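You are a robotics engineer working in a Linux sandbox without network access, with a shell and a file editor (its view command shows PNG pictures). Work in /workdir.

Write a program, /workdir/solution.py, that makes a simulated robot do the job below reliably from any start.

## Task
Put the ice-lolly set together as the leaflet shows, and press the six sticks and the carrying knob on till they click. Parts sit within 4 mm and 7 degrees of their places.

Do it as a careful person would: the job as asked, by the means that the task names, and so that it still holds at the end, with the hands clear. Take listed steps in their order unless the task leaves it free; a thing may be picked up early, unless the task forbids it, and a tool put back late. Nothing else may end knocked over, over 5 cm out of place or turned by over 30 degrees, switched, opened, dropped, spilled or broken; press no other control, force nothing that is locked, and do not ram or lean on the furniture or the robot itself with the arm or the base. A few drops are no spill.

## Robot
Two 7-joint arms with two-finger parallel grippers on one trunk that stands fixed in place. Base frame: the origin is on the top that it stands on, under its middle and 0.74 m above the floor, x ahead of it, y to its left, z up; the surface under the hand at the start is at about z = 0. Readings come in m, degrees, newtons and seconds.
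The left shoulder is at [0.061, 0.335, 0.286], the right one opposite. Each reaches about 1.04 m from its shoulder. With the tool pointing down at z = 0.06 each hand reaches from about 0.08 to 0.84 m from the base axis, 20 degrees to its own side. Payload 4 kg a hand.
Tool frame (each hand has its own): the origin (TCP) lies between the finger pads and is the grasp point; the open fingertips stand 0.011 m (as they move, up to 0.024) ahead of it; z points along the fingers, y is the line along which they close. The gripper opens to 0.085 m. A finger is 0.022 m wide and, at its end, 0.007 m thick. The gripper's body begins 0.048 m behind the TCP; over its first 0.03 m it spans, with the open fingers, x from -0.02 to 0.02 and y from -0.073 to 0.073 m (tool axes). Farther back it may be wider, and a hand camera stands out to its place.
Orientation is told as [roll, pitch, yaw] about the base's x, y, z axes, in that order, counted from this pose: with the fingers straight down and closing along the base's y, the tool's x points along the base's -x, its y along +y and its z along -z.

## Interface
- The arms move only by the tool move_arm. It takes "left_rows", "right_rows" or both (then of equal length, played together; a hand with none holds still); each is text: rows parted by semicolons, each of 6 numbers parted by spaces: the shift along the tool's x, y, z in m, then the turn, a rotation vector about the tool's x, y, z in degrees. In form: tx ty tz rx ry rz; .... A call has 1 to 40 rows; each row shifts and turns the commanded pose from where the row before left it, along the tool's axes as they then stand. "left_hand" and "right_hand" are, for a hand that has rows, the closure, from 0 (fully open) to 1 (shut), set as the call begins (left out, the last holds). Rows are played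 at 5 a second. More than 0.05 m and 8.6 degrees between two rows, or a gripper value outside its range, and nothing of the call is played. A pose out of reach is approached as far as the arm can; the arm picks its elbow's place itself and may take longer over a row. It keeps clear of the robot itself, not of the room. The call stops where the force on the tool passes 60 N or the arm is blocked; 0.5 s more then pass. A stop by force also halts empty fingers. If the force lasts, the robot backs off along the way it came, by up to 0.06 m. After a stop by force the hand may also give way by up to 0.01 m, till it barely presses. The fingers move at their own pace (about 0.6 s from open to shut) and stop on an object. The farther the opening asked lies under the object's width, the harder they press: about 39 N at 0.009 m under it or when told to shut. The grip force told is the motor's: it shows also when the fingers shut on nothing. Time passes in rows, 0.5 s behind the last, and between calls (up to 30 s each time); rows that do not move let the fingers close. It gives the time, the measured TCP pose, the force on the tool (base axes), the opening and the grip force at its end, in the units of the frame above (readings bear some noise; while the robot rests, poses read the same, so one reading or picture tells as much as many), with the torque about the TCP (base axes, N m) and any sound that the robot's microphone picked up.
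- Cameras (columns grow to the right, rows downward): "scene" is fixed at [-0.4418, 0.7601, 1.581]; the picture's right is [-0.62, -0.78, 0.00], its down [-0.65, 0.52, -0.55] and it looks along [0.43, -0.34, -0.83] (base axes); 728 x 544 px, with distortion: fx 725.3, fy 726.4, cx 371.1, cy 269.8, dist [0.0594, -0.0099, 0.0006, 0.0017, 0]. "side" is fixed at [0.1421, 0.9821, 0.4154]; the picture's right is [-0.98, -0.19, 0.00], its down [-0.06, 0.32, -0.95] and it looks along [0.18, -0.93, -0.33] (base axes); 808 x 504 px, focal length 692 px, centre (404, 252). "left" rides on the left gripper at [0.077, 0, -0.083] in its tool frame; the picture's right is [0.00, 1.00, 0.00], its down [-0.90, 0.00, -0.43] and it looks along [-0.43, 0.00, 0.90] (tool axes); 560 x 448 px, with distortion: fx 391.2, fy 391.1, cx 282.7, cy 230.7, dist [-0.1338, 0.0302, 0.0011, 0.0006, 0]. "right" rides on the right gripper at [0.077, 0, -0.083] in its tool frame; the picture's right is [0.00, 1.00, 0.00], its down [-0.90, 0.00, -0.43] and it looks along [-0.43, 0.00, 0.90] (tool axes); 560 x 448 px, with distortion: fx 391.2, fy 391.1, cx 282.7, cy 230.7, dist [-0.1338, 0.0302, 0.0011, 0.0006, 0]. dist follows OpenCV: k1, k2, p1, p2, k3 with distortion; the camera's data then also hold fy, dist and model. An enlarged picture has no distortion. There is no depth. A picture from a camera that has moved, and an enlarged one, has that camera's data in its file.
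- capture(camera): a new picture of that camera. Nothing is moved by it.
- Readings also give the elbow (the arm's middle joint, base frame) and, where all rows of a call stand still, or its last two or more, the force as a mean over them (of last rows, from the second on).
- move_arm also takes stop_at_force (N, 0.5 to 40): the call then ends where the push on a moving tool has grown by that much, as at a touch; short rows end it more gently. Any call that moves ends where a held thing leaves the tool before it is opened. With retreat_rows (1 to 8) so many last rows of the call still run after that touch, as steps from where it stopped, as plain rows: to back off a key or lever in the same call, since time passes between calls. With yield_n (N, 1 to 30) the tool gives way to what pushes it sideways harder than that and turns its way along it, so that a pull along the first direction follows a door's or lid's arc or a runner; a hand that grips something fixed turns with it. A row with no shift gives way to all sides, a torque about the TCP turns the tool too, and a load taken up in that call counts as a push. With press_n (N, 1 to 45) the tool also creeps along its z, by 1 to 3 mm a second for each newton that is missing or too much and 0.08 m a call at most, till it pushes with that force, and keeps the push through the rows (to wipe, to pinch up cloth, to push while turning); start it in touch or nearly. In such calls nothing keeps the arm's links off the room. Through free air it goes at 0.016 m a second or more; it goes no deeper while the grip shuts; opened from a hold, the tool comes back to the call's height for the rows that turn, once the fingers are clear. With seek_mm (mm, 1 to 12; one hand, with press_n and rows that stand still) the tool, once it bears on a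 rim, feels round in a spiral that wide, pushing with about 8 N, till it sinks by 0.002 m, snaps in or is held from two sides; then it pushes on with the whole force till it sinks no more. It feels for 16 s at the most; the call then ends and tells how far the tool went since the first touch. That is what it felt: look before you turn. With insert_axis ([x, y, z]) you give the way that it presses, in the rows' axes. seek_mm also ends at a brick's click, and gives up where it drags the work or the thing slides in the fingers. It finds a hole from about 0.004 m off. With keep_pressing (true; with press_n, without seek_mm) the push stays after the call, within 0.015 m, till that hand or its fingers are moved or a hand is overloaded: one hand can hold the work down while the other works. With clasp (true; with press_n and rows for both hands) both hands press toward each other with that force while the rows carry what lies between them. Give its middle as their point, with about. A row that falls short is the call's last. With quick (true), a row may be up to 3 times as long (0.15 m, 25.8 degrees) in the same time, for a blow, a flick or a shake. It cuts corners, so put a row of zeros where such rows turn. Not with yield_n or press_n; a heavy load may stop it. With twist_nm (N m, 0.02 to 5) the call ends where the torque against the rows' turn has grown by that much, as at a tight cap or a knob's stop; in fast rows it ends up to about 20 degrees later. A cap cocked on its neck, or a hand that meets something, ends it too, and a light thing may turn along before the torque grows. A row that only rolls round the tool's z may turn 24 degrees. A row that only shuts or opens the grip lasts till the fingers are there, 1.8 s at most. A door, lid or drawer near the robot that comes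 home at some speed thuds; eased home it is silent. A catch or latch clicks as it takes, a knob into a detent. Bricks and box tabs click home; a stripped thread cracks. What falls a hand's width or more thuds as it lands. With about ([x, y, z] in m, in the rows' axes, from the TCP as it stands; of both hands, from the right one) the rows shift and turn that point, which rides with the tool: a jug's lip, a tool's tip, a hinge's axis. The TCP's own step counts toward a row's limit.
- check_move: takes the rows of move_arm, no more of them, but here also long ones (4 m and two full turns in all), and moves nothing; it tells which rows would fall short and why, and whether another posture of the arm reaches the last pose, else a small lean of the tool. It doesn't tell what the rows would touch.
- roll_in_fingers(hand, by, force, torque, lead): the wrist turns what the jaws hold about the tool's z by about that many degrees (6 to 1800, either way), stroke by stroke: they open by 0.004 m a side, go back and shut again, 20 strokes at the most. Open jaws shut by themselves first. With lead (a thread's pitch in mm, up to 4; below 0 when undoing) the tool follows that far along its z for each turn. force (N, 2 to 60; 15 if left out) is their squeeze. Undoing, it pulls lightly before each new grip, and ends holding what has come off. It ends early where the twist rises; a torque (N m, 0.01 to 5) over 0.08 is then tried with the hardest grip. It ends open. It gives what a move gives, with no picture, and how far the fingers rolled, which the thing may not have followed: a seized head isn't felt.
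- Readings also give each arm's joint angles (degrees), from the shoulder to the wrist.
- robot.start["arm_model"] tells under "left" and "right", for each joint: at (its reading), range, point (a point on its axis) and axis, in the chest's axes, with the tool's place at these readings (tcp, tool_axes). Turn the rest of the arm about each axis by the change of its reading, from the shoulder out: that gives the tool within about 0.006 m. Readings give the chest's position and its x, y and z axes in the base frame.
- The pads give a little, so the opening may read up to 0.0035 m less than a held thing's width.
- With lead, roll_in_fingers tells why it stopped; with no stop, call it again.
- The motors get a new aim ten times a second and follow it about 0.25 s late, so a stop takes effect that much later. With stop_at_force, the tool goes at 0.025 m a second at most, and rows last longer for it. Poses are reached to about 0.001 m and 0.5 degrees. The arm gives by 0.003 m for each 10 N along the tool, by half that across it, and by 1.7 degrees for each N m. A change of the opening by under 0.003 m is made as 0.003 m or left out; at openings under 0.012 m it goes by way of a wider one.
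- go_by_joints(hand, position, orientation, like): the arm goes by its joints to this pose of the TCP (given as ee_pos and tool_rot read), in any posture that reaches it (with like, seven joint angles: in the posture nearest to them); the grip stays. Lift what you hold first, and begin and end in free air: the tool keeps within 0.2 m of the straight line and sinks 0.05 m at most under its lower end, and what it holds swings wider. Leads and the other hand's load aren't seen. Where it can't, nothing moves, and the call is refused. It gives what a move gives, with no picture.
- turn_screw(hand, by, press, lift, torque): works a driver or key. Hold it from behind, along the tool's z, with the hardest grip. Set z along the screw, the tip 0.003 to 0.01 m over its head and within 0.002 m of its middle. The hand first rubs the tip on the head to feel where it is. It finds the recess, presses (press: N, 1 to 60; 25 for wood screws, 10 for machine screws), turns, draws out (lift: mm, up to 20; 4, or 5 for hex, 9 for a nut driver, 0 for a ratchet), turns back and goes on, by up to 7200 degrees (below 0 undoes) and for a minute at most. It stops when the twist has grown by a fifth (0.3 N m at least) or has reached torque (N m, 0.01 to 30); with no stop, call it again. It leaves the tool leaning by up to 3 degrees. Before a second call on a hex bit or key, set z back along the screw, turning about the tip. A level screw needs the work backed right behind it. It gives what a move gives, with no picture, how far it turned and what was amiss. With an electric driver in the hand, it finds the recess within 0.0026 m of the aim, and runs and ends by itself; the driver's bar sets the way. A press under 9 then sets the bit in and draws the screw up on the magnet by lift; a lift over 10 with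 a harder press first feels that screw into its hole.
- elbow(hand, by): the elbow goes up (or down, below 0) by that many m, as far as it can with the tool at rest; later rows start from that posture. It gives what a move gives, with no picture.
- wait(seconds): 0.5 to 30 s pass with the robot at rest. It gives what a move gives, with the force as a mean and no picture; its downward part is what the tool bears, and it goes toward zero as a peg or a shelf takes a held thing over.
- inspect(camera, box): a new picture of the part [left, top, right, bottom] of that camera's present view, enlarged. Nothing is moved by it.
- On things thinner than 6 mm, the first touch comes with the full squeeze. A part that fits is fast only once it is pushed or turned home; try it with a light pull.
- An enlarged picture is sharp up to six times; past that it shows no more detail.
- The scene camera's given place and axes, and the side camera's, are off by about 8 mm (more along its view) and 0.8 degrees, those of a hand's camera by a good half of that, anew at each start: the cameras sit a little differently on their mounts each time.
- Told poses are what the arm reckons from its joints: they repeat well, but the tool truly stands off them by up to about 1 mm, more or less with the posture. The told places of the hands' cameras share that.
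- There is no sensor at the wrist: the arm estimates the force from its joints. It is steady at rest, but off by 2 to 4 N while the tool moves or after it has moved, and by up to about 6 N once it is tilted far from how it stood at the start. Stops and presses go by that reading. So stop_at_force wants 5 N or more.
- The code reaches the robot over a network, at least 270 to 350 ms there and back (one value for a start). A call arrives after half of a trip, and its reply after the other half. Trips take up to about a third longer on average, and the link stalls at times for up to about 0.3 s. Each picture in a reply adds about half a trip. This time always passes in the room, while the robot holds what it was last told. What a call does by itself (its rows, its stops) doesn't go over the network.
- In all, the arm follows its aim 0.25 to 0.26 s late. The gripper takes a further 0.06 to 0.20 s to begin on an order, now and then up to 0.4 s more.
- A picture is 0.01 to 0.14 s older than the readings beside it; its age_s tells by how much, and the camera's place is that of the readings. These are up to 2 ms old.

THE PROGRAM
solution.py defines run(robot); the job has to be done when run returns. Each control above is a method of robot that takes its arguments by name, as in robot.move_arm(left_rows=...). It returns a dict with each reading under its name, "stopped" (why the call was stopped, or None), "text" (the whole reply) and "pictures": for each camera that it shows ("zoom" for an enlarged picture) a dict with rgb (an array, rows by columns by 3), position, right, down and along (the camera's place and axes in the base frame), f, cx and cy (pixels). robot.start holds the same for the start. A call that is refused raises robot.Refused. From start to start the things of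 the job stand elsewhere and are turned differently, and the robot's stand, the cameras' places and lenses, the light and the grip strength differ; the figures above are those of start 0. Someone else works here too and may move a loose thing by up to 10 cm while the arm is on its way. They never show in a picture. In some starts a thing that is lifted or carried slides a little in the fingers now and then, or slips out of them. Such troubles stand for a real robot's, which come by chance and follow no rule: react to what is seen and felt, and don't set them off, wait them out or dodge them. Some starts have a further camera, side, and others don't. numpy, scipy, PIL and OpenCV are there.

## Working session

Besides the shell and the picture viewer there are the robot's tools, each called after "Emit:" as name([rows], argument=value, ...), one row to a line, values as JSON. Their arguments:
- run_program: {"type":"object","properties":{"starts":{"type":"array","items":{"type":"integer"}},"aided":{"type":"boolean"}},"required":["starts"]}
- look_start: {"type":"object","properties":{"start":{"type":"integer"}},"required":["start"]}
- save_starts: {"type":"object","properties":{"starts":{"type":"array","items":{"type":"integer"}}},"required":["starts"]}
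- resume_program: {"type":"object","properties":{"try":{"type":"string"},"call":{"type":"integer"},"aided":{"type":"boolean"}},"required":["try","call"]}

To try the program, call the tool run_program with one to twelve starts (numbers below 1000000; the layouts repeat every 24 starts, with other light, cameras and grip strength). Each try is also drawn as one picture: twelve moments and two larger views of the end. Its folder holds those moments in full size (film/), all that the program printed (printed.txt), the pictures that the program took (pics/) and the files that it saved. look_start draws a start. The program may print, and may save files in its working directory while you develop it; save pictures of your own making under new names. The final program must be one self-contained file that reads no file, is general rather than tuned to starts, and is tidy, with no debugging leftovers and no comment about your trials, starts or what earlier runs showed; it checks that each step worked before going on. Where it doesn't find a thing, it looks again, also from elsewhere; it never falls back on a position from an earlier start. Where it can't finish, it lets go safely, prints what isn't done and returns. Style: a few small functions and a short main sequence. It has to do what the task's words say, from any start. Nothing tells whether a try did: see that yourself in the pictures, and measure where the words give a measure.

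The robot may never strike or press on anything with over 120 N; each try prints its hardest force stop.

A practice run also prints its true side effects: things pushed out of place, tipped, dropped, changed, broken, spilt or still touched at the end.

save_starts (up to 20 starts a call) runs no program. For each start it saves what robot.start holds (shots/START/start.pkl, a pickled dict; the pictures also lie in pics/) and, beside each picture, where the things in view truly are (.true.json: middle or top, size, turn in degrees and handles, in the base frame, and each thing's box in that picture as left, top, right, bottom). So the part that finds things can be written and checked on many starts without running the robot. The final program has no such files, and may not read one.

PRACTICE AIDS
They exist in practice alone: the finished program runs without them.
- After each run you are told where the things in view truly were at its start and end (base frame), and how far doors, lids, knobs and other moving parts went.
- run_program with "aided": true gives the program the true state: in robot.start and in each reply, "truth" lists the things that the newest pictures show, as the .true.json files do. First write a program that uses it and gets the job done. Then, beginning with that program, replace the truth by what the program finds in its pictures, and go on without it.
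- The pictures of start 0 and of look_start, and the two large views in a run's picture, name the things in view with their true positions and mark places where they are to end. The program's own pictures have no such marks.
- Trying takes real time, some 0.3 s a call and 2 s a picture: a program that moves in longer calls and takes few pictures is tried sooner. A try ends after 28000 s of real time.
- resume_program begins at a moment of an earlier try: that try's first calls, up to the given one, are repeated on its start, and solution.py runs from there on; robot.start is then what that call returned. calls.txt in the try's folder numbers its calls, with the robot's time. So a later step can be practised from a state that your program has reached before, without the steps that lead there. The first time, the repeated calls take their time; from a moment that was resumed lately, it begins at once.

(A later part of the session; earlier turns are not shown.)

```bash
cd /workdir; cat > tab.py <<'E'
import json,glob,pickle,sys
for s in range(24):
    things={}
    for f in glob.glob(f'shots/{s}/pics/*.true.json'):
        for t in json.load(open(f))['things']:
            things[(t['name'],tuple(t['centre']))]=t
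    st=pickle.load(open(f'shots/{s}/start.pkl','rb'))
    print('== start',s,list(st['pictures']),st['left_ee_pos'],st['right_ee_pos'],st['chest position'], st['left_joint angles'],st['right_joint angles'])
    print('   '+'; '.join(f"{k[0].replace('lolly ','')} {t['centre'][0]:.3f},{t['centre'][1]:.3f},{t['centre'][2]:.3f} y{t['yaw']:.0f}"+(f" t{t['tilt']}" if t['tilt'] else '') for k,t in sorted(things.items())))
E
python3 tab.py; python3 -c "
import json,glob
S=set()
for f in glob.glob('/workdir/shots/*/pics/*.true.json'):
    for t in json.load(open(f))['things']:
        S.add((t['name'],tuple(t['size']),tuple(sorted(t))))
for s in sorted(S): print(s)
"
```

```text
== start 0 ['scene', 'right', 'left', 'side'] [0.5246, 0.4545, 0.3186] [0.3751, -0.0264, 0.2827] [0.0, -0.0, 0.2857] [14.4, 28.4, 50.0, 75.4, -21.5, 85.7, -146.3] [40.7, 19.1, -4.2, 87.8, 1.3, 73.0, 134.9]
   carrying knob 0.311,-0.125,0.061 y-90; green stick 0.206,-0.196,0.015 y90 t102; green stick 0.513,-0.326,0.015 y-14 t102; green stick 0.533,-0.213,0.015 y15 t102; rack 0.227,0.370,0.037 y-104; stand 0.335,0.070,0.049 y-90; pink mould 0.217,0.154,0.043 y-117; pink mould 0.446,0.134,0.043 y64; pink mould 0.576,0.358,0.043 y156; stick block 0.378,-0.200,0.031 y-90; white stick 0.164,0.036,0.015 y-143 t103; white stick 0.232,-0.094,0.015 y82 t103; white stick 0.375,-0.200,0.055 y-90; yellow mould 0.368,0.337,0.051 y-95; yellow mould 0.428,0.467,0.043 y-130; yellow mould 0.450,0.018,0.043 y105
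== start 1 ['scene', 'right', 'left', 'side'] [0.4205, 0.3444, 0.3245] [0.4481, -0.102, 0.2852] [0.0001, 0.0001, 0.2857] [-129.0, -44.5, -70.9, 93.9, -42.4, 100.3, -124.3] [9.9, 23.5, -30.4, 84.4, 12.0, 75.4, 138.8]
   carrying knob 0.261,-0.125,0.061 y-90; green stick 0.126,-0.165,0.015 y-176 t102; green stick 0.176,-0.018,0.015 y-120 t102; green stick 0.205,-0.321,0.015 y37 t102; leaflet 0.550,0.070,0.133 y-90; rack 0.187,0.378,0.037 y-88; stand 0.285,0.070,0.049 y-90; pink mould 0.126,0.193,0.043 y151; pink mould 0.142,0.100,0.043 y-13; pink mould 0.324,0.265,0.051 y-90; white stick 0.145,-0.094,0.015 y-86 t103; white stick 0.325,-0.200,0.055 y-90; white stick 0.425,-0.363,0.015 y-173 t103; yellow mould 0.374,0.493,0.043 y115; yellow mould 0.406,0.164,0.043 y37; yellow mould 0.514,0.331,0.043 y-115
== start 2 ['scene', 'right', 'left', 'side'] [0.4335, 0.3273, 0.2871] [0.4421, -0.1255, 0.2771] [-0.0, -0.0001, 0.2858] [-53.1, 35.6, -87.9, 97.1, 36.1, 83.0, 140.6] [2.2, 23.0, -37.4, 88.5, 14.3, 73.5, 138.5]
   carrying knob 0.311,-0.125,0.061 y-90; green stick 0.215,-0.045,0.015 y179 t102; green stick 0.370,-0.392,0.015 y94 t102; green stick 0.605,-0.243,0.015 y56 t102; rack 0.226,0.376,0.037 y-84; stand 0.335,0.070,0.049 y-90; pink mould 0.374,0.265,0.051 y-90; pink mould 0.436,0.340,0.051 y-90; pink mould 0.494,0.357,0.043 y-31; stick block 0.378,-0.200,0.031 y-90; white stick 0.256,-0.223,0.015 y-106 t103; white stick 0.375,-0.200,0.055 y-90; white stick 0.501,-0.356,0.015 y30 t103; yellow mould 0.221,0.148,0.043 y148; yellow mould 0.405,0.523,0.043 y5; yellow mould 0.449,0.169,0.043 y-102
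== start 3 ['scene', 'right', 'left', 'side'] [0.3982, 0.3706, 0.3509] [0.4586, -0.0345, 0.2593] [0.0002, -0.0002, 0.2859] [104.6, -28.7, 79.3, 95.9, 28.2, 89.8, 153.1] [29.4, 28.3, -11.4, 78.7, 5.6, 73.6, 139.0]
   carrying knob 0.311,-0.125,0.061 y-90; green stick 0.151,0.019,0.015 y179 t102; green stick 0.222,-0.253,0.015 y61 t102; green stick 0.462,0.002,0.015 y-110 t102; leaflet 0.608,0.083,0.133 y-89; rack 0.220,0.335,0.037 y-92; stand 0.335,0.070,0.049 y-90; pink mould 0.139,0.112,0.043 y-21; pink mould 0.337,0.514,0.043 y115; pink mould 0.516,0.348,0.043 y-44; stick block 0.378,-0.200,0.031 y-90; white stick 0.206,-0.133,0.015 y-116 t103; white stick 0.375,-0.200,0.055 y-90; yellow mould 0.436,0.265,0.051 y-90; yellow mould 0.469,0.163,0.043 y9; yellow mould 0.482,0.440,0.043 y-1
== start 4 ['scene', 'right', 'left', 'side'] [0.4223, 0.1814, 0.2993] [0.4137, -0.2017, 0.3313] [-0.0001, 0.0, 0.2858] [-3.7, 15.2, -33.4, 93.1, 8.6, 74.3, 148.9] [-30.6, 22.2, -71.5, 90.3, 21.1, 82.8, 137.6]
   carrying knob 0.311,-0.175,0.061 y-90; green stick 0.322,-0.354,0.015 y-140 t102; green stick 0.462,-0.040,0.015 y-36 t102; green stick 0.471,-0.411,0.015 y67 t102; rack 0.228,0.306,0.037 y-96; stand 0.332,0.036,0.049 y-87; pink mould 0.364,0.236,0.051 y-88; pink mould 0.428,0.448,0.043 y-128; pink mould 0.535,0.311,0.043 y44; stick block 0.378,-0.250,0.031 y-90; white stick 0.148,-0.131,0.015 y-47 t103; white stick 0.375,-0.250,0.055 y-90; white stick 0.550,-0.252,0.015 y-175 t103; yellow mould 0.222,-0.017,0.043 y74; yellow mould 0.456,0.082,0.043 y-90; yellow mould 0.624,0.341,0.043 y-74
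== start 5 ['scene', 'right', 'left', 'side'] [0.3999, 0.2271, 0.3458] [0.3638, -0.0949, 0.349] [-0.0, 0.0002, 0.2858] [-40.8, 34.4, -97.0, 91.4, 34.0, 92.5, 124.2] [21.9, 11.0, -19.3, 87.1, 3.6, 82.5, 138.6]
   carrying knob 0.311,-0.125,0.061 y-90; green stick 0.141,0.010,0.015 y45 t102; green stick 0.267,-0.218,0.015 y10 t102; green stick 0.455,0.052,0.015 y165 t102; rack 0.230,0.341,0.037 y-103; stand 0.335,0.070,0.049 y-90; pink mould 0.366,0.260,0.051 y-99; pink mould 0.522,0.322,0.043 y80; pink mould 0.625,0.394,0.043 y-143; stick block 0.378,-0.200,0.031 y-90; white stick 0.338,-0.386,0.015 y-112 t103; white stick 0.375,-0.200,0.055 y-90; white stick 0.551,-0.272,0.015 y-40 t103; yellow mould 0.331,0.545,0.043 y47; yellow mould 0.457,0.145,0.043 y102; yellow mould 0.473,0.539,0.043 y-36
== start 6 ['scene', 'right', 'left', 'side'] [0.3847, 0.2517, 0.3481] [0.3729, -0.0493, 0.325] [-0.0002, -0.0, 0.2859] [-31.7, 6.5, -50.0, 94.5, 5.0, 81.2, 161.1] [33.2, 15.8, -11.7, 84.9, 3.3, 79.5, 135.0]
   carrying knob 0.286,-0.129,0.061 y-92; green stick 0.200,0.173,0.015 y111 t102; green stick 0.503,-0.164,0.015 y-147 t102; green stick 0.604,-0.256,0.015 y173 t102; rack 0.216,0.363,0.037 y-101; stand 0.335,0.070,0.049 y-90; pink mould 0.386,0.502,0.043 y76; pink mould 0.440,0.145,0.043 y-106; pink mould 0.608,0.347,0.043 y-82; stick block 0.351,-0.206,0.031 y-92; white stick 0.348,-0.206,0.055 y-92; white stick 0.428,-0.351,0.015 y-121 t103; white stick 0.433,-0.051,0.012 y-99 t77; yellow mould 0.308,0.275,0.012 y139 t86; yellow mould 0.497,0.373,0.043 y-176; yellow mould 0.549,0.479,0.043 y5
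== start 7 ['scene', 'right', 'left', 'side'] [0.5089, 0.3431, 0.2797] [0.4509, -0.0904, 0.3048] [-0.0, 0.0, 0.2859] [37.9, 29.2, 63.1, 87.7, -26.3, 79.2, -152.8] [11.9, 23.9, -29.9, 80.0, 11.9, 79.2, 138.1]
   carrying knob 0.311,-0.125,0.061 y-90; green stick 0.126,0.016,0.015 y-85 t102; green stick 0.450,-0.394,0.015 y69 t102; green stick 0.579,-0.208,0.015 y-173 t102; rack 0.240,0.349,0.037 y-108; stand 0.351,0.072,0.049 y-87; mould block 0.409,0.338,0.018 y-90; pink mould 0.378,0.413,0.051 y-90; pink mould 0.440,0.339,0.051 y-90; pink mould 0.548,0.486,0.043 y-159; white stick 0.206,-0.181,0.015 y65 t103; white stick 0.288,-0.338,0.015 y53 t103; white stick 0.375,-0.200,0.055 y-90; yellow mould 0.139,0.122,0.043 y-161; yellow mould 0.466,0.506,0.043 y-51; yellow mould 0.586,0.350,0.043 y-101
== start 8 ['scene', 'right', 'left', 'side'] [0.4335, 0.453, 0.299] [0.3756, -0.0053, 0.337] [-0.0001, -0.0, 0.2858] [12.3, 13.9, 39.3, 94.7, -9.1, 74.6, -151.5] [46.1, 19.6, 0.7, 76.9, -0.2, 83.6, 134.6]
   carrying knob 0.311,-0.125,0.061 y-90; green stick 0.185,-0.263,0.015 y-58 t102; green stick 0.568,-0.328,0.015 y-72 t102; green stick 0.581,-0.220,0.015 y146 t102; rack 0.239,0.375,0.037 y-92; stand 0.335,0.070,0.049 y-90; mould block 0.415,0.343,0.018 y-87; pink mould 0.184,0.133,0.043 y84; pink mould 0.381,0.416,0.051 y-87; pink mould 0.388,0.266,0.051 y-87; white stick 0.150,-0.117,0.015 y20 t103; white stick 0.167,-0.002,0.015 y-65 t103; white stick 0.375,-0.200,0.055 y-90; yellow mould 0.404,0.554,0.043 y-41; yellow mould 0.454,0.151,0.043 y-64; yellow mould 0.546,0.417,0.043 y-111
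== start 9 ['scene', 'right', 'left', 'side'] [0.4526, 0.3677, 0.2929] [0.4562, -0.0536, 0.2701] [-0.0, -0.0, 0.2859] [120.7, -45.6, 80.6, 96.0, 45.0, 92.4, 138.4] [24.9, 26.6, -15.6, 79.9, 7.1, 74.5, 139.2]
   carrying knob 0.311,-0.175,0.061 y-90; green stick 0.195,-0.237,0.015 y-139 t102; green stick 0.238,-0.318,0.014 y-120 t94; green stick 0.272,-0.312,0.015 y-51 t102; leaflet 0.592,0.028,0.133 y-86; rack 0.230,0.325,0.037 y-85; stand 0.357,0.023,0.049 y-104; pink mould 0.374,0.365,0.051 y-90; pink mould 0.436,0.290,0.051 y-90; pink mould 0.532,0.332,0.043 y-143; white stick 0.375,-0.250,0.055 y-90; white stick 0.437,-0.175,0.055 y-90; white stick 0.467,-0.431,0.015 y83 t103; yellow mould 0.345,0.484,0.043 y89; yellow mould 0.436,0.215,0.051 y-90; yellow mould 0.466,0.420,0.043 y-148
== start 10 ['scene', 'right', 'left', 'side'] [0.4246, 0.1769, 0.2746] [0.4226, -0.1814, 0.3523] [-0.0, 0.0001, 0.2858] [-0.4, 16.4, -29.9, 95.9, 8.5, 70.0, 148.5] [-19.3, 18.8, -57.7, 84.6, 15.8, 85.2, 141.7]
   carrying knob 0.297,-0.166,0.061 y-89; green stick 0.168,-0.059,0.015 y107 t102; green stick 0.390,-0.458,0.015 y-80 t102; green stick 0.505,-0.324,0.015 y-117 t102; rack 0.221,0.327,0.037 y-106; stand 0.343,0.036,0.049 y-87; mould block 0.405,0.290,0.018 y-90; pink mould 0.374,0.215,0.051 y-90; pink mould 0.390,0.472,0.043 y149; pink mould 0.606,0.313,0.043 y67; white stick 0.177,-0.210,0.015 y10 t103; white stick 0.362,-0.240,0.055 y-89; white stick 0.420,-0.397,0.015 y67 t103; yellow mould 0.206,0.092,0.043 y102; yellow mould 0.450,0.079,0.043 y-74; yellow mould 0.506,0.256,0.043 y133
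== start 11 ['scene', 'right', 'left', 'side'] [0.5278, 0.4107, 0.2677] [0.4447, -0.1156, 0.2817] [-0.0, -0.0, 0.286] [26.8, 33.5, 62.4, 84.1, -29.8, 80.2, -143.4] [5.2, 23.3, -35.0, 86.5, 13.7, 74.6, 138.1]
   carrying knob 0.249,-0.120,0.061 y-90; green stick 0.146,0.013,0.015 y30 t102; green stick 0.421,0.009,0.015 y145 t102; green stick 0.446,-0.238,0.015 y-3 t102; rack 0.184,0.365,0.037 y-89; stand 0.285,0.070,0.049 y-90; pink mould 0.176,0.141,0.043 y-102; pink mould 0.404,0.146,0.043 y44; pink mould 0.453,0.330,0.043 y134; stick block 0.316,-0.195,0.031 y-90; white stick 0.189,-0.290,0.015 y-159 t103; white stick 0.313,-0.195,0.055 y-90; white stick 0.414,-0.361,0.015 y-92 t103; yellow mould 0.281,0.493,0.012 y172 t86; yellow mould 0.293,0.602,0.021 y-68 t83; yellow mould 0.523,0.382,0.043 y-7
== start 12 ['scene', 'right', 'left', 'side'] [0.4743, 0.584, 0.2612] [0.3741, 0.0371, 0.326] [0.0001, -0.0001, 0.2857] [-15.2, 27.1, 26.0, 81.7, -12.0, 73.9, -137.9] [50.3, 23.9, 1.7, 72.5, -0.7, 83.6, 131.3]
   carrying knob 0.261,-0.125,0.061 y-90; green stick 0.117,0.166,0.015 y-120 t102; green stick 0.389,-0.034,0.012 y-82 t80; green stick 0.476,-0.185,0.015 y-161 t102; leaflet 0.550,0.070,0.133 y-90; rack 0.194,0.348,0.037 y-88; stand 0.285,0.070,0.049 y-90; pink mould 0.324,0.415,0.051 y-90; pink mould 0.385,0.518,0.043 y-37; pink mould 0.551,0.350,0.043 y44; white stick 0.121,-0.188,0.015 y8 t103; white stick 0.325,-0.200,0.055 y-90; white stick 0.498,-0.299,0.015 y-96 t103; yellow mould 0.285,0.532,0.043 y-91; yellow mould 0.406,0.170,0.043 y-152; yellow mould 0.464,0.348,0.043 y119
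== start 13 ['scene', 'right', 'left', 'side'] [0.4224, 0.3412, 0.2696] [0.5368, -0.0848, 0.2876] [-0.0001, -0.0, 0.2857] [-56.8, 34.9, -87.1, 101.2, 35.6, 79.1, 142.7] [12.4, 35.3, -28.9, 65.0, 16.3, 83.5, 141.5]
   carrying knob 0.261,-0.125,0.061 y-90; green stick 0.168,0.070,0.015 y-123 t102; green stick 0.188,-0.230,0.015 y35 t102; green stick 0.362,-0.390,0.015 y175 t102; leaflet 0.550,0.070,0.133 y-90; rack 0.208,0.330,0.037 y-89; stand 0.285,0.070,0.049 y-90; pink mould 0.386,0.340,0.051 y-90; pink mould 0.392,0.495,0.043 y-124; pink mould 0.448,0.349,0.043 y-86; white stick 0.163,-0.033,0.015 y83 t103; white stick 0.325,-0.200,0.055 y-90; white stick 0.397,-0.060,0.015 y-116 t103; yellow mould 0.168,0.145,0.043 y169; yellow mould 0.406,0.132,0.043 y54; yellow mould 0.522,0.454,0.043 y15
== start 14 ['scene', 'right', 'left', 'side'] [0.4827, 0.3159, 0.3018] [0.451, -0.0896, 0.2578] [-0.0002, 0.0, 0.2858] [-42.5, 34.3, -75.5, 86.6, 33.2, 84.5, 146.4] [11.9, 25.9, -29.7, 86.2, 13.2, 71.4, 136.8]
   carrying knob 0.261,-0.125,0.061 y-90; green stick 0.242,-0.356,0.015 y1 t102; green stick 0.272,-0.197,0.015 y-158 t102; green stick 0.408,-0.052,0.015 y104 t102; leaflet 0.550,0.070,0.133 y-90; rack 0.190,0.375,0.037 y-90; stand 0.285,0.070,0.049 y-90; pink mould 0.115,0.104,0.043 y105; pink mould 0.276,0.527,0.043 y5; pink mould 0.395,0.131,0.043 y91; white stick 0.143,-0.039,0.015 y-76 t103; white stick 0.325,-0.200,0.055 y-90; white stick 0.504,-0.209,0.015 y-178 t103; yellow mould 0.310,0.324,0.051 y-85; yellow mould 0.432,0.513,0.043 y-117; yellow mould 0.489,0.365,0.043 y117
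== start 15 ['scene', 'right', 'left', 'side'] [0.4746, 0.409, 0.2786] [0.3763, 0.0055, 0.2891] [0.0, -0.0001, 0.2858] [29.7, 23.7, 59.1, 92.7, -20.8, 75.6, -147.4] [44.3, 21.9, -3.2, 82.5, 1.1, 75.6, 132.5]
   carrying knob 0.311,-0.175,0.061 y-90; green stick 0.245,-0.280,0.015 y8 t102; green stick 0.452,0.065,0.015 y-2 t102; green stick 0.529,-0.284,0.015 y-29 t102; rack 0.215,0.312,0.037 y-78; stand 0.323,0.034,0.049 y-90; mould block 0.405,0.290,0.018 y-90; pink mould 0.291,0.492,0.043 y160; pink mould 0.436,0.290,0.051 y-90; pink mould 0.567,0.366,0.043 y146; white stick 0.173,-0.068,0.015 y118 t103; white stick 0.375,-0.250,0.055 y-90; white stick 0.398,-0.435,0.015 y-65 t103; yellow mould 0.185,0.036,0.043 y-64; yellow mould 0.419,0.473,0.043 y-132; yellow mould 0.446,-0.078,0.043 y-46
== start 16 ['scene', 'right', 'left', 'side'] [0.3962, 0.234, 0.3371] [0.4453, -0.1162, 0.3106] [-0.0001, -0.0002, 0.2857] [128.2, -24.0, 87.7, 96.8, 24.1, 84.7, 136.8] [5.5, 22.0, -34.6, 82.7, 12.5, 79.2, 139.5]
   carrying knob 0.261,-0.125,0.061 y-90; green stick 0.120,-0.067,0.015 y-118 t102; green stick 0.189,-0.196,0.015 y-8 t102; green stick 0.529,-0.251,0.015 y-29 t102; leaflet 0.540,0.050,0.133 y-88; rack 0.199,0.347,0.037 y-94; stand 0.285,0.070,0.049 y-90; pink mould 0.322,0.407,0.051 y-89; pink mould 0.531,0.429,0.043 y-74; pink mould 0.572,0.334,0.043 y178; white stick 0.232,-0.401,0.015 y147 t103; white stick 0.239,-0.319,0.015 y43 t103; white stick 0.325,-0.200,0.055 y-90; yellow mould 0.323,0.332,0.051 y-89; yellow mould 0.328,0.498,0.043 y123; yellow mould 0.384,0.408,0.051 y-89
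== start 17 ['scene', 'right', 'left', 'side'] [0.4595, 0.2907, 0.2589] [0.5354, -0.0928, 0.2616] [0.0, -0.0001, 0.2858] [-41.5, 34.3, -75.5, 96.1, 34.2, 76.7, 140.1] [11.1, 35.3, -28.6, 69.8, 16.4, 78.7, 141.6]
   carrying knob 0.311,-0.175,0.061 y-90; green stick 0.141,-0.042,0.015 y-28 t102; green stick 0.168,-0.238,0.015 y-128 t102; green stick 0.534,-0.255,0.015 y-140 t102; leaflet 0.600,0.020,0.133 y-90; rack 0.218,0.326,0.037 y-90; stand 0.316,0.031,0.049 y-88; pink mould 0.174,0.079,0.043 y82; pink mould 0.418,0.472,0.043 y-66; pink mould 0.577,0.319,0.043 y97; white stick 0.171,-0.148,0.015 y-81 t103; white stick 0.375,-0.250,0.055 y-90; white stick 0.462,0.130,0.015 y120 t103; yellow mould 0.333,0.454,0.043 y145; yellow mould 0.374,0.290,0.051 y-90; yellow mould 0.515,0.288,0.043 y-135
== start 18 ['scene', 'right', 'left', 'side'] [0.4257, 0.4605, 0.3504] [0.3757, -0.0212, 0.329] [0.0, 0.0001, 0.2856] [15.8, 12.1, 45.1, 88.0, -8.6, 83.5, -150.4] [41.7, 18.2, -3.6, 80.5, 1.2, 81.3, 134.7]
   carrying knob 0.305,-0.095,0.061 y-97; green stick 0.180,-0.262,0.015 y-42 t102; green stick 0.496,-0.140,0.015 y179 t102; green stick 0.565,-0.234,0.015 y25 t102; rack 0.216,0.417,0.037 y-78; stand 0.341,0.094,0.049 y-85; pink mould 0.356,0.475,0.051 y-93; pink mould 0.378,0.601,0.043 y-153; pink mould 0.465,0.157,0.043 y106; stick block 0.363,-0.177,0.031 y-97; white stick 0.198,0.070,0.015 y-161 t103; white stick 0.352,-0.343,0.015 y14 t103; white stick 0.360,-0.176,0.055 y-97; yellow mould 0.461,0.220,0.043 y1; yellow mould 0.559,0.463,0.043 y29; yellow mould 0.561,0.385,0.043 y-65
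== start 19 ['scene', 'right', 'left', 'side'] [0.4318, 0.3795, 0.2502] [0.445, -0.1185, 0.2702] [0.0001, 0.0001, 0.2857] [45.7, 23.8, 74.3, 104.7, -24.3, 70.3, -144.1] [4.7, 23.5, -35.0, 88.5, 13.9, 72.2, 138.3]
   carrying knob 0.261,-0.125,0.061 y-90; green stick 0.146,-0.032,0.015 y-151 t102; green stick 0.255,-0.260,0.015 y141 t102; green stick 0.481,-0.228,0.015 y-86 t102; rack 0.192,0.345,0.037 y-87; stand 0.285,0.070,0.049 y-90; mould block 0.355,0.340,0.018 y-90; pink mould 0.301,0.533,0.043 y57; pink mould 0.386,0.340,0.051 y-90; pink mould 0.399,0.156,0.043 y-18; white stick 0.156,0.080,0.015 y0 t103; white stick 0.325,-0.200,0.055 y-90; white stick 0.329,-0.403,0.015 y-47 t103; yellow mould 0.079,0.115,0.043 y155; yellow mould 0.481,0.322,0.043 y4; yellow mould 0.570,0.347,0.043 y135
== start 20 ['scene', 'right', 'left', 'side'] [0.4041, 0.4508, 0.3138] [0.3766, 0.0075, 0.3151] [0.0002, -0.0001, 0.2856] [5.0, 8.3, 28.8, 97.1, -4.2, 75.6, -155.5] [46.2, 21.3, -0.6, 78.5, 0.2, 80.2, 133.0]
   carrying knob 0.311,-0.125,0.061 y-90; green stick 0.306,-0.390,0.015 y-108 t102; green stick 0.312,-0.203,0.015 y44 t102; green stick 0.450,0.017,0.015 y154 t102; rack 0.211,0.368,0.037 y-101; stand 0.335,0.070,0.049 y-90; mould block 0.398,0.332,0.018 y-88; pink mould 0.150,0.166,0.043 y3; pink mould 0.214,0.145,0.043 y-110; pink mould 0.374,0.533,0.043 y-119; white stick 0.172,0.026,0.015 y82 t103; white stick 0.375,-0.200,0.055 y-90; white stick 0.390,-0.380,0.015 y-130 t103; yellow mould 0.427,0.408,0.051 y-88; yellow mould 0.499,0.352,0.043 y119; yellow mould 0.534,0.451,0.043 y-121
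== start 21 ['scene', 'right', 'left', 'side'] [0.4019, 0.2233, 0.3533] [0.4446, -0.118, 0.3268] [0.0003, 0.0001, 0.2859] [-39.1, 34.9, -97.4, 89.6, 34.7, 94.5, 123.2] [4.4, 21.7, -36.2, 80.4, 12.7, 82.1, 139.4]
   carrying knob 0.311,-0.125,0.061 y-90; green stick 0.123,-0.063,0.015 y5 t102; green stick 0.283,-0.206,0.015 y83 t102; green stick 0.441,-0.058,0.012 y-102 t81; rack 0.226,0.331,0.037 y-91; stand 0.335,0.070,0.049 y-90; pink mould 0.439,0.164,0.043 y87; pink mould 0.456,0.299,0.043 y88; pink mould 0.475,0.397,0.043 y-12; stick block 0.378,-0.200,0.031 y-90; white stick 0.277,-0.342,0.015 y150 t103; white stick 0.375,-0.200,0.055 y-90; white stick 0.493,-0.364,0.015 y-38 t103; yellow mould 0.326,0.496,0.043 y-127; yellow mould 0.356,0.330,0.051 y-101; yellow mould 0.585,0.478,0.043 y-92
== start 22 ['scene', 'right', 'left', 'side'] [0.4105, 0.2075, 0.2691] [0.4439, -0.1212, 0.2817] [-0.0001, 0.0, 0.2857] [-32.3, 27.6, -74.8, 99.9, 27.7, 74.1, 131.2] [3.3, 23.0, -36.6, 87.3, 14.0, 74.3, 138.3]
   carrying knob 0.311,-0.125,0.061 y-90; green stick 0.131,-0.035,0.015 y84 t102; green stick 0.218,-0.059,0.015 y-102 t102; green stick 0.554,-0.200,0.015 y121 t102; rack 0.216,0.361,0.037 y-85; stand 0.335,0.070,0.049 y-90; pink mould 0.374,0.484,0.043 y81; pink mould 0.436,0.142,0.043 y76; pink mould 0.453,-0.015,0.043 y-53; stick block 0.378,-0.200,0.031 y-90; white stick 0.311,-0.295,0.015 y-36 t103; white stick 0.375,-0.200,0.055 y-90; white stick 0.605,-0.263,0.015 y-46 t103; yellow mould 0.417,0.273,0.051 y-93; yellow mould 0.517,0.408,0.043 y-42; yellow mould 0.563,0.339,0.043 y-17
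== start 23 ['scene', 'right', 'left', 'side'] [0.557, 0.407, 0.2603] [0.4413, -0.1262, 0.3053] [0.0001, -0.0, 0.2857] [26.3, 39.6, 66.3, 79.0, -36.0, 84.0, -141.5] [3.2, 21.3, -36.0, 84.8, 12.6, 78.0, 140.2]
   carrying knob 0.311,-0.125,0.061 y-90; green stick 0.206,-0.148,0.015 y59 t102; green stick 0.492,-0.352,0.015 y-99 t102; green stick 0.559,-0.204,0.015 y-73 t102; rack 0.221,0.347,0.037 y-83; stand 0.335,0.070,0.049 y-90; pink mould 0.438,0.510,0.043 y104; pink mould 0.441,0.008,0.043 y-144; pink mould 0.442,0.194,0.043 y65; stick block 0.378,-0.200,0.031 y-90; white stick 0.153,0.011,0.015 y-53 t103; white stick 0.375,-0.200,0.055 y-90; white stick 0.437,-0.275,0.055 y-90; yellow mould 0.193,0.138,0.043 y-168; yellow mould 0.525,0.383,0.043 y133; yellow mould 0.542,0.492,0.043 y-61
('carrying knob', (0.028, 0.028, 0.062), ('box', 'centre', 'foot_top_z', 'name', 'size', 'tilt', 'yaw'))
('carrying knob', (0.028, 0.028, 0.062), ('centre', 'foot_top_z', 'name', 'size', 'tilt', 'yaw'))
('green lolly stick', (0.049, 0.027, 0.095), ('box', 'centre', 'foot_top_z', 'name', 'size', 'tilt', 'yaw'))
('green lolly stick', (0.049, 0.027, 0.095), ('centre', 'foot_top_z', 'name', 'size', 'tilt', 'yaw'))
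('leaflet', (0.42, 0.193, 0.265), ('box', 'centre', 'foot_top_z', 'name', 'size', 'tilt', 'yaw'))
('lolly rack', (0.24, 0.124, 0.038), ('box', 'centre', 'foot_top_z', 'name', 'size', 'tilt', 'yaw'))
('lolly rack', (0.24, 0.124, 0.038), ('centre', 'foot_top_z', 'name', 'size', 'tilt', 'yaw'))
('lolly stand', (0.24, 0.13, 0.098), ('box', 'centre', 'foot_top_z', 'name', 'size', 'tilt', 'yaw'))
('lolly stand', (0.24, 0.13, 0.098), ('centre', 'foot_top_z', 'name', 'size', 'tilt', 'yaw'))
('mould block', (0.224, 0.116, 0.036), ('box', 'centre', 'foot_top_z', 'name', 'size', 'tilt', 'yaw'))
('mould block', (0.224, 0.116, 0.036), ('centre', 'foot_top_z', 'name', 'size', 'tilt', 'yaw'))
('pink lolly mould', (0.049, 0.027, 0.086), ('box', 'centre', 'foot_top_z', 'name', 'size', 'tilt', 'yaw'))
('pink lolly mould', (0.049, 0.027, 0.086), ('centre', 'foot_top_z', 'name', 'size', 'tilt', 'yaw'))
('stick block', (0.224, 0.173, 0.062), ('box', 'centre', 'foot_top_z', 'name', 'size', 'tilt', 'yaw'))
('stick block', (0.224, 0.173, 0.062), ('centre', 'foot_top_z', 'name', 'size', 'tilt', 'yaw'))
('white lolly stick', (0.049, 0.027, 0.093), ('box', 'centre', 'foot_top_z', 'name', 'size', 'tilt', 'yaw'))
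('white lolly stick', (0.049, 0.027, 0.093), ('centre', 'foot_top_z', 'name', 'size', 'tilt', 'yaw'))
('yellow lolly mould', (0.049, 0.027, 0.086), ('box', 'centre', 'foot_top_z', 'name', 'size', 'tilt', 'yaw'))
('yellow lolly mould', (0.049, 0.027, 0.086), ('centre', 'foot_top_z', 'name', 'size', 'tilt', 'yaw'))
```

```bash
cd /workdir; mkdir -p v; python3 -c "
import pickle,numpy as np
from PIL import Image
for name,ss in (('a',range(0,6)),('b',range(6,12)),('c',range(12,18)),('d',range(18,24))):
    ims=[pickle.load(open(f'shots/{s}/start.pkl','rb'))['pictures']['side']['rgb'] for s in ss]
    print([i.shape for i in ims])
    W=Image.new('RGB',(808*2,504*3))
    for i,m in enumerate(ims): W.paste(Image.fromarray(m),((i%2)*808,(i//2)*504))
    W.save(f'v/side_{name}.png')
"
```

```text
[(504, 808, 3), (504, 808, 3), (504, 808, 3), (504, 808, 3), (504, 808, 3), (504, 808, 3)]
[(504, 808, 3), (504, 808, 3), (504, 808, 3), (504, 808, 3), (504, 808, 3), (504, 808, 3)]
[(504, 808, 3), (504, 808, 3), (504, 808, 3), (504, 808, 3), (504, 808, 3), (504, 808, 3)]
[(504, 808, 3), (504, 808, 3), (504, 808, 3), (504, 808, 3), (504, 808, 3), (504, 808, 3)]
```

View /workdir/v/side_a.png

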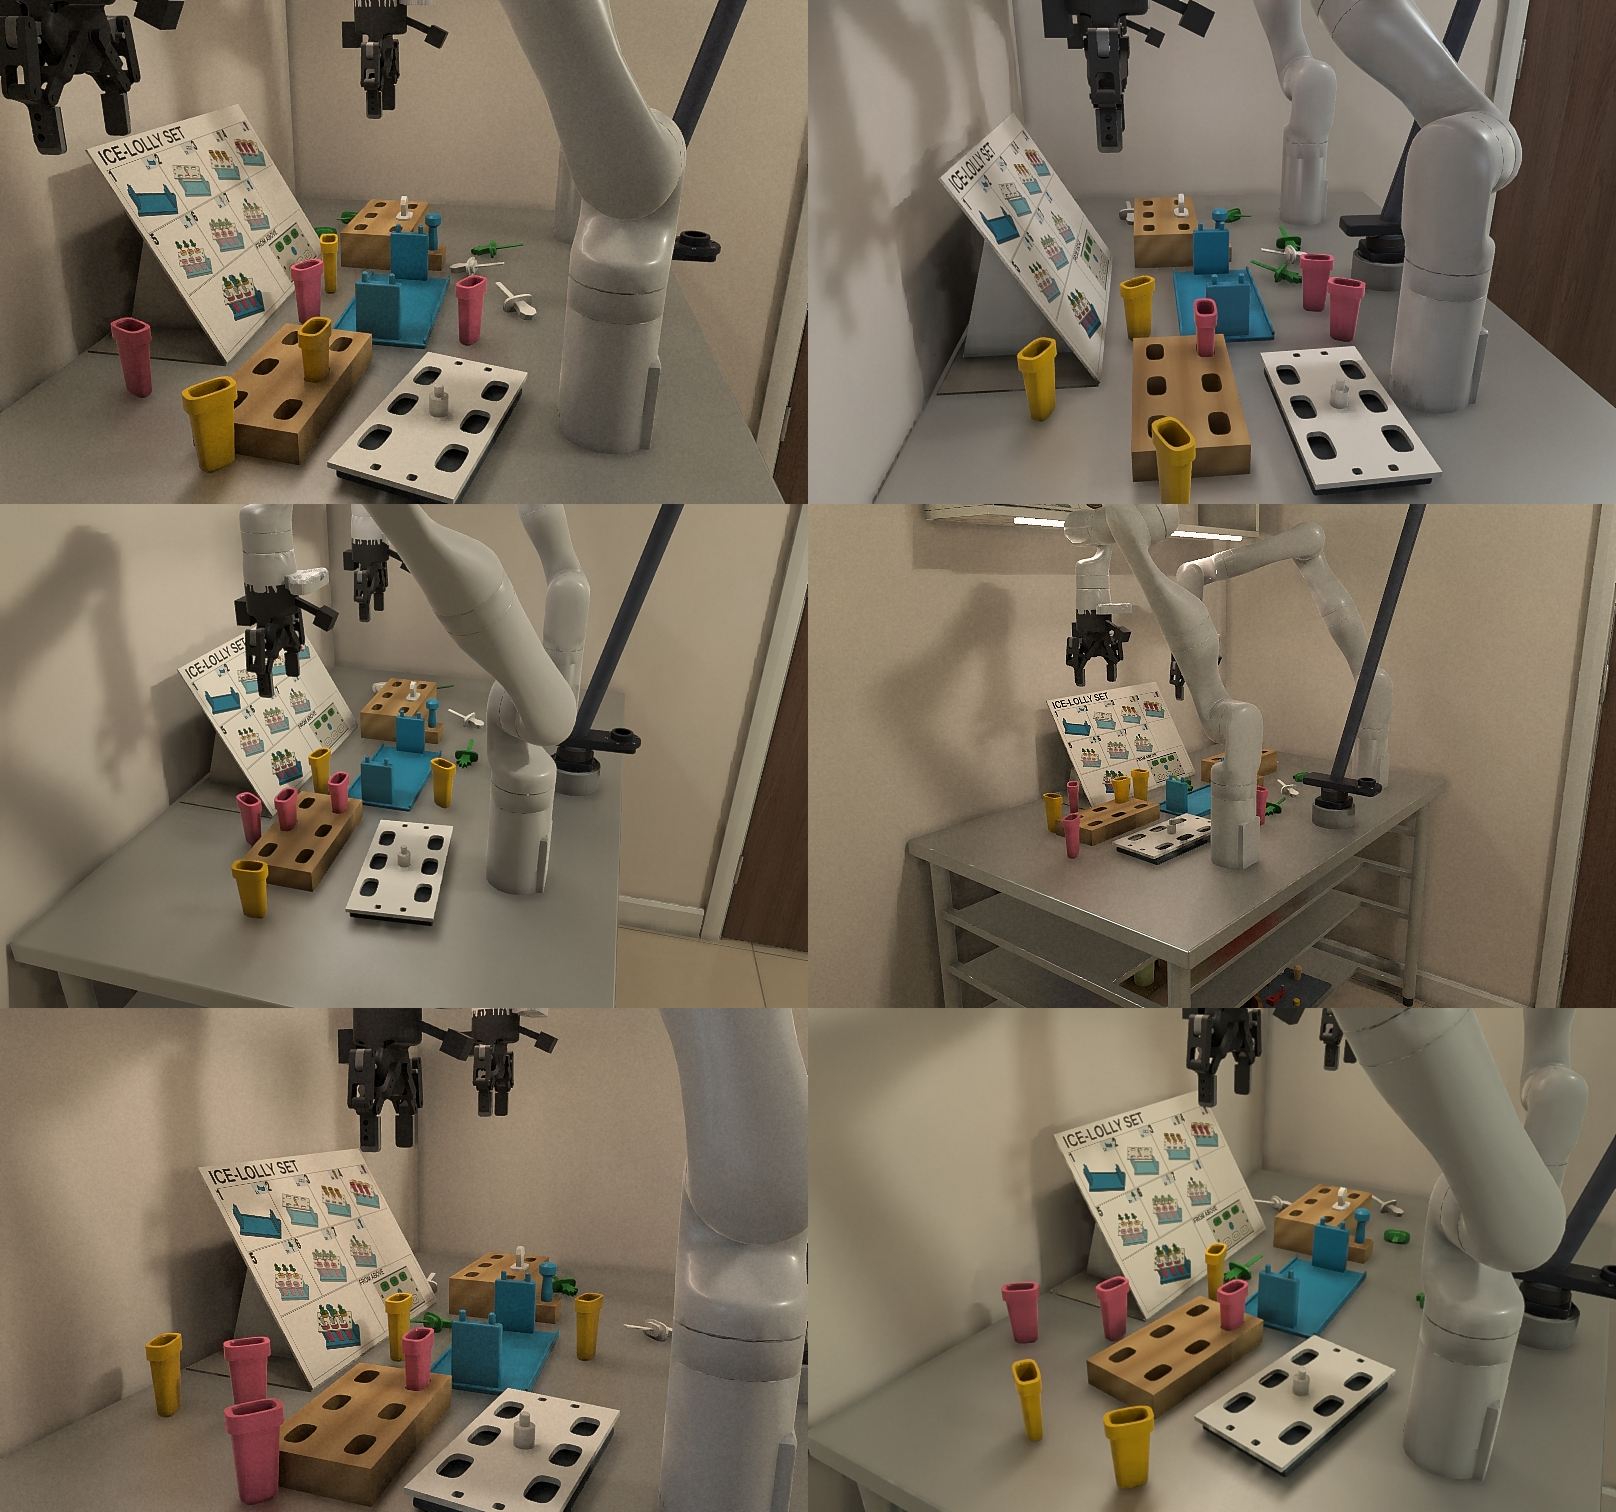

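View /workdir/v/side_b.png

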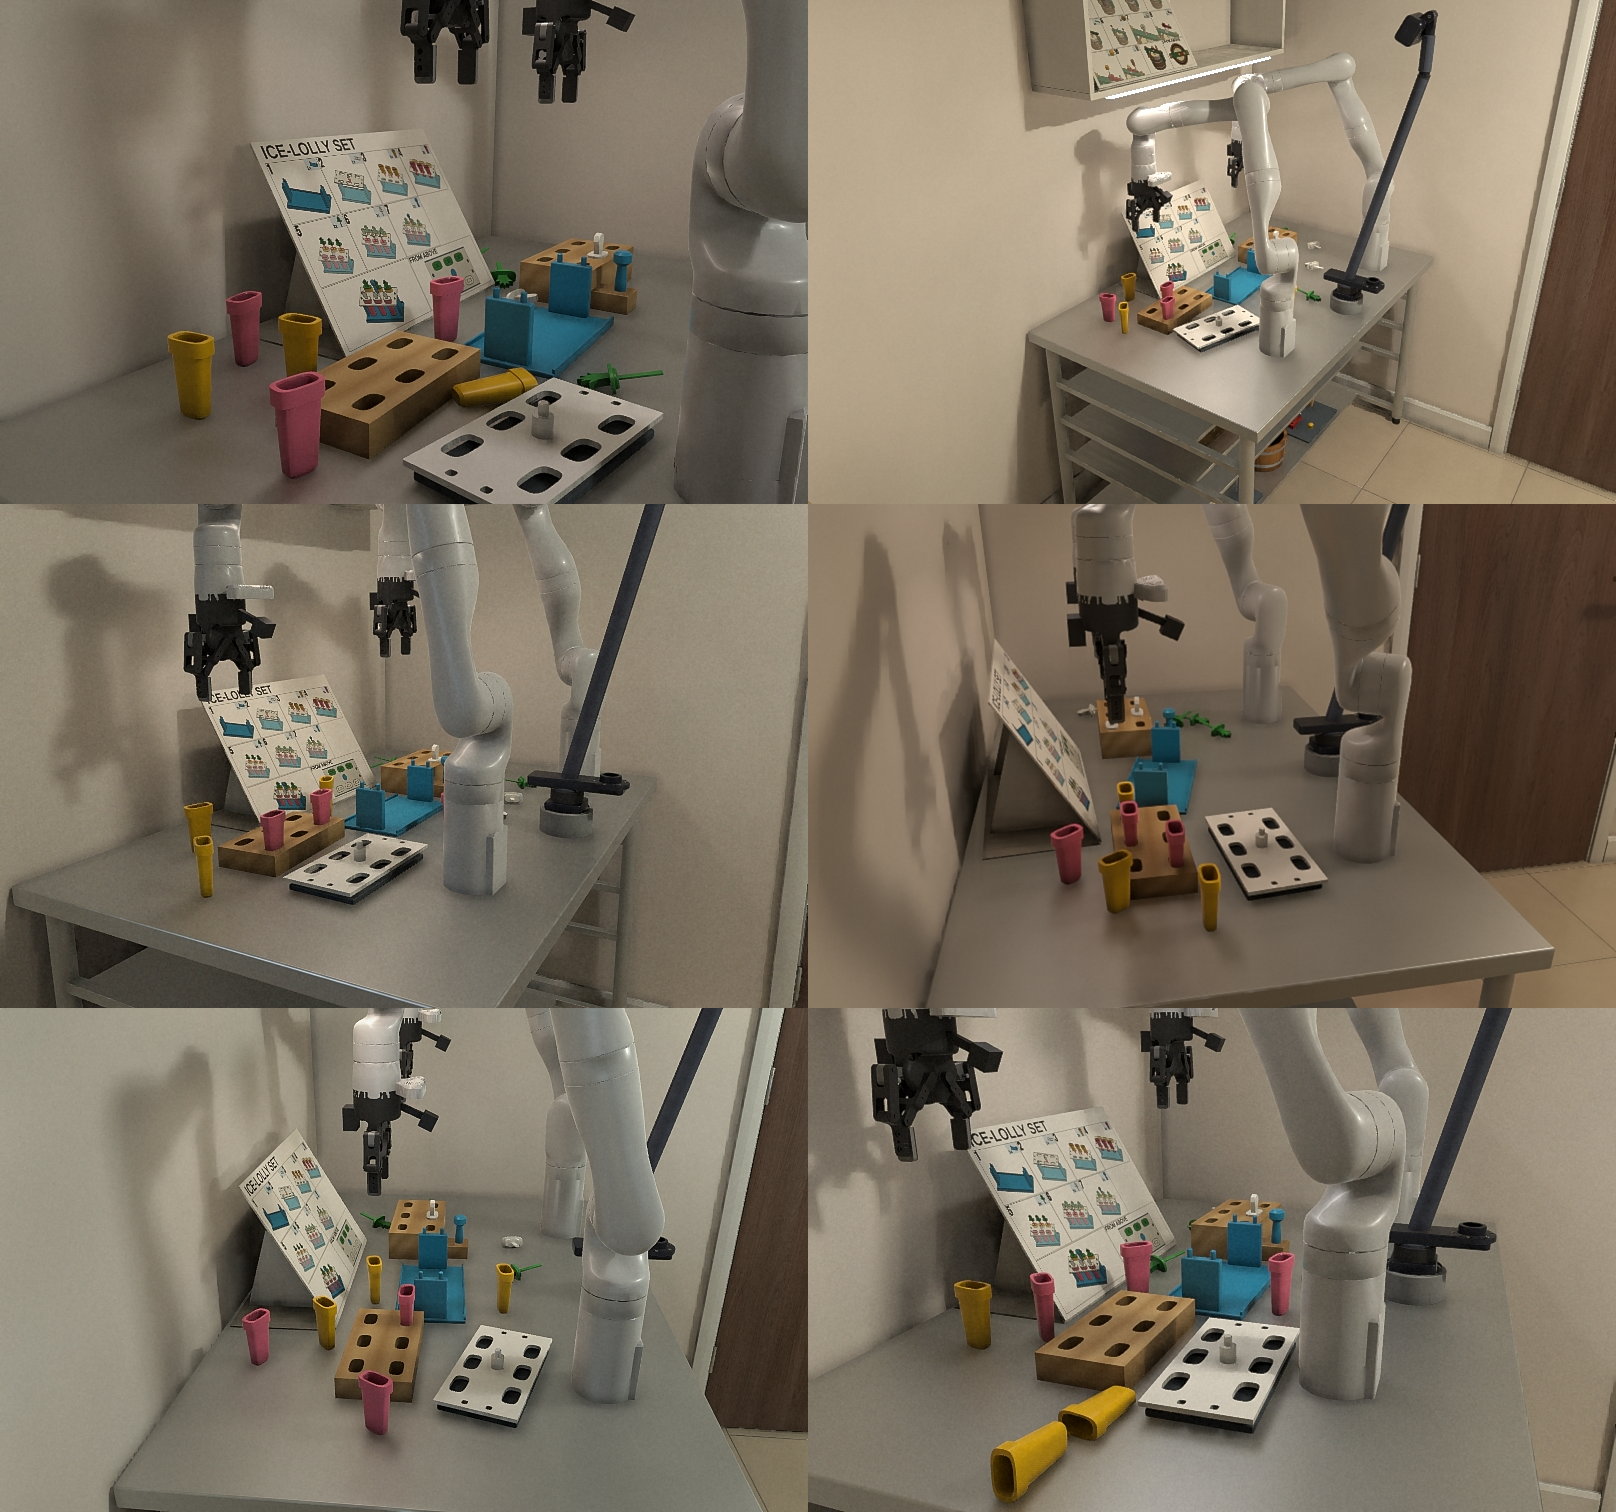

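```bash
cd /workdir; mkdir -p dev; cat > dev/base.py <<'E'
import numpy as np, cv2, pickle, os, time
from scipy.spatial.transform import Rotation as Rot
R0=np.diag([-1.,1.,-1.])
def rpy(r,p,y): return Rot.from_euler('xyz',[r,p,y],degrees=True).as_matrix()@R0
class Bot:
    def __init__(s,robot):
        s.r=robot; s.last=robot.start; s.log=[]
    def pose(s,h):
        return np.array(s.last[h+'_ee_pos']), rpy(*s.last[h+'_tool_rot'])
    def rows(s,h,way,step=0.04,turn=8):
        p,R=s.pose(h); out=[]
        for q,Q in way:
            q=np.array(q,float)
            rv=Rot.from_matrix(R.T@Q).as_rotvec(degrees=True)
            n=max(1,int(np.ceil(max(np.linalg.norm(q-p)/step,np.linalg.norm(rv)/turn))))
            d=(q-p)/n; dR=Rot.from_rotvec(rv/n,degrees=True).as_matrix()
            for i in range(n):
                out.append(np.r_[R.T@d,rv/n]); R=R@dR
            p=q
        return out
    def go(s,h,way,grip=None,step=0.04,turn=8,still=0,**kw):
        rows=s.rows(h,way,step,turn)+[np.zeros(6)]*still
        for i in range(0,len(rows),40):
            a={h+'_rows':';'.join(' '.join('%.5f'%v for v in r) for r in rows[i:i+40])}
            if grip is not None: a[h+'_hand']=grip
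            s.last=s.r.move_arm(**a,**kw)
            if s.last['stopped']: print('STOP',s.last['stopped']); break
        return s.last
    def cap(s,c,tag=''):
        r=s.r.capture(camera=c); s.log.append((tag,r)); return r
    def zoom(s,c,box,tag=''):
        r=s.r.inspect(camera=c,box=list(box)); s.log.append((tag,r)); return r
    def save(s,name='log.pkl'):
        pickle.dump(s.log,open(name,'wb'))
E
cat dev/base.py > solution.py; cat >> solution.py <<'E'
def run(robot):
    b=Bot(robot)
    print(os.getcwd(), os.listdir('.'), os.path.exists('/workdir/dev'))
    print([a for a in dir(robot) if not a.startswith('_')])
    r=b.go('right',[((0.40,0.07,0.27),rpy(0,-25,0))])
    print(r['text']); print(r.keys(), r['pictures'].keys())
    r=b.cap('right'); print(r['text']); print(r.keys())
    for box in ((0,0,280,224),(280,0,560,224),(0,150,280,374),(280,150,560,374)):
        r=b.zoom('right',box)
    print(r['text']); print({k:(v if k!='rgb' else v.shape) for k,v in r['pictures']['zoom'].items()})
    r=b.go('right',[((0.37,0.07,0.32),rpy(0,-25,0))])
    r=b.go('right',[((0.37,0.07,0.25),rpy(0,0,0))])
    r=b.go('right',[((0.37,-0.2,0.25),rpy(0,0,0))])
    r=b.go('right',[((0.22,-0.1,0.25),rpy(0,0,0))])
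    r=b.go('left',[((0.27,0.37,0.25),rpy(0,0,0))])
    b.save()
E
```

```text
(no output)
```

Emit:
run_program(starts=[0], aided=true)

```text
start 0: the program ran to its end; ended at 15 s after 11 calls; force stops 0; side effects: none; picture: runs/004_start0/film.png
truly, at the start (base frame, m): lolly stand middle [0.335, 0.07, 0.049], turned -90.0 degrees; lolly rack middle [0.227, 0.37, 0.037], turned -104.0 degrees; pink lolly mould middle [0.446, 0.134, 0.043], turned 64.0 degrees; pink lolly mould middle [0.217, 0.154, 0.043], turned -117.0 degrees; pink lolly mould middle [0.576, 0.358, 0.043], turned 156.0 degrees; yellow lolly mould middle [0.368, 0.337, 0.051], turned -95.0 degrees; yellow lolly mould middle [0.428, 0.467, 0.043], turned -130.0 degrees; yellow lolly mould middle [0.45, 0.018, 0.043], turned 105.0 degrees; white lolly stick middle [0.375, -0.2, 0.055], turned -90.0 degrees; white lolly stick middle [0.164, 0.036, 0.015], turned -143.0 degrees; white lolly stick middle [0.232, -0.094, 0.015], turned 82.0 degrees; green lolly stick middle [0.513, -0.326, 0.015], turned -14.0 degrees; green lolly stick middle [0.533, -0.213, 0.015], turned 15.0 degrees; green lolly stick middle [0.206, -0.196, 0.015], turned 90.0 degrees; carrying knob middle [0.311, -0.125, 0.061], turned -90.0 degrees; stick block middle [0.378, -0.2, 0.031], turned -90.0 degrees
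truly, at the end (base frame, m): lolly stand middle [0.335, 0.07, 0.049], turned -90.0 degrees; lolly rack middle [0.227, 0.37, 0.037], turned -104.0 degrees; pink lolly mould middle [0.446, 0.134, 0.043], turned 64.0 degrees; pink lolly mould middle [0.217, 0.154, 0.043], turned -117.0 degrees; pink lolly mould middle [0.576, 0.358, 0.043], turned 156.0 degrees; yellow lolly mould middle [0.368, 0.337, 0.051], turned -95.0 degrees; yellow lolly mould middle [0.428, 0.467, 0.043], turned -130.0 degrees; yellow lolly mould middle [0.45, 0.018, 0.043], turned 105.0 degrees; white lolly stick middle [0.375, -0.2, 0.055], turned -90.0 degrees; white lolly stick middle [0.164, 0.036, 0.015], turned -143.0 degrees; white lolly stick middle [0.232, -0.094, 0.015], turned 82.0 degrees; green lolly stick middle [0.513, -0.326, 0.015], turned -14.0 degrees; green lolly stick middle [0.533, -0.213, 0.015], turned 15.0 degrees; green lolly stick middle [0.206, -0.196, 0.015], turned 90.0 degrees; carrying knob middle [0.311, -0.125, 0.061], turned -90.0 degrees; rack board middle [0.227, 0.37, 0.009], turned -104.0 degrees
/workdir/runs/004_start0 ['.link', 'solution.py', 'printed.txt', 'pics'] True
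['Refused', 'start']
time: 1.5
left_ee_pos: [0.5246, 0.4545, 0.3185]
left_tool_rot: [0.0, -0.1, -0.1]
left_ft_force: [-0.1, -0.2, 0.0]
left_torque: [0.04, -0.01, 0.03]
left_width: 0.0853
left_grip_force: 0.0
left_joint angles: [14.4, 28.4, 50.0, 75.4, -21.5, 85.7, -146.3]
left_elbow: [0.26, 0.2869, 0.6539]
right_ee_pos: [0.3998, 0.0706, 0.2697]
right_tool_rot: [-0.1, -24.9, 0.0]
right_ft_force: [-0.8, -2.8, -0.9]
right_torque: [0.37, -0.32, 0.12]
right_width: 0.0853
right_grip_force: 0.1
right_joint angles: [61.5, 22.9, -1.1, 90.1, 26.7, 58.0, 104.9]
right_elbow: [0.143, -0.1889, 0.6731]
right joints allow a turn about the tool's z of: [330.0, -80.0]
chest position: [0.0, -0.0, 0.2857]
chest axes: [[1.0, 0.0, 0.0], [0.0, 1.0, 0.0], [0.0, 0.0, 1.0]]
dict_keys(['stopped', 'text', 'time', 'left_ee_pos', 'left_tool_rot', 'left_ft_force', 'left_torque', 'left_width', 'left_grip_force', 'left_joint angles', 'left_elbow', 'right_ee_pos', 'right_tool_rot', 'right_ft_force', 'right_torque', 'right_width', 'right_grip_force', 'right_joint angles', 'right_elbow', "right joints allow a turn about the tool's z of", 'chest position', 'chest axes', 'truth', 'pictures']) dict_keys([])
taken
dict_keys(['stopped', 'text', 'taken', 'truth', 'pictures'])
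1.83 times; it has an f, cx and cy of its own
{'position': array([0.2948, 0.0704, 0.3122]), 'right': array([2.0e-04, 1.0e+00, 1.2e-03]), 'down': array([ 0.6343, -0.001 ,  0.7731]), 'along': array([ 7.731e-01,  6.000e-04, -6.343e-01]), 'f': 716.9, 'cx': 5.9, 'cy': 159.8, 'age_s': 0.038, 'rgb': (445, 560, 3)}
```

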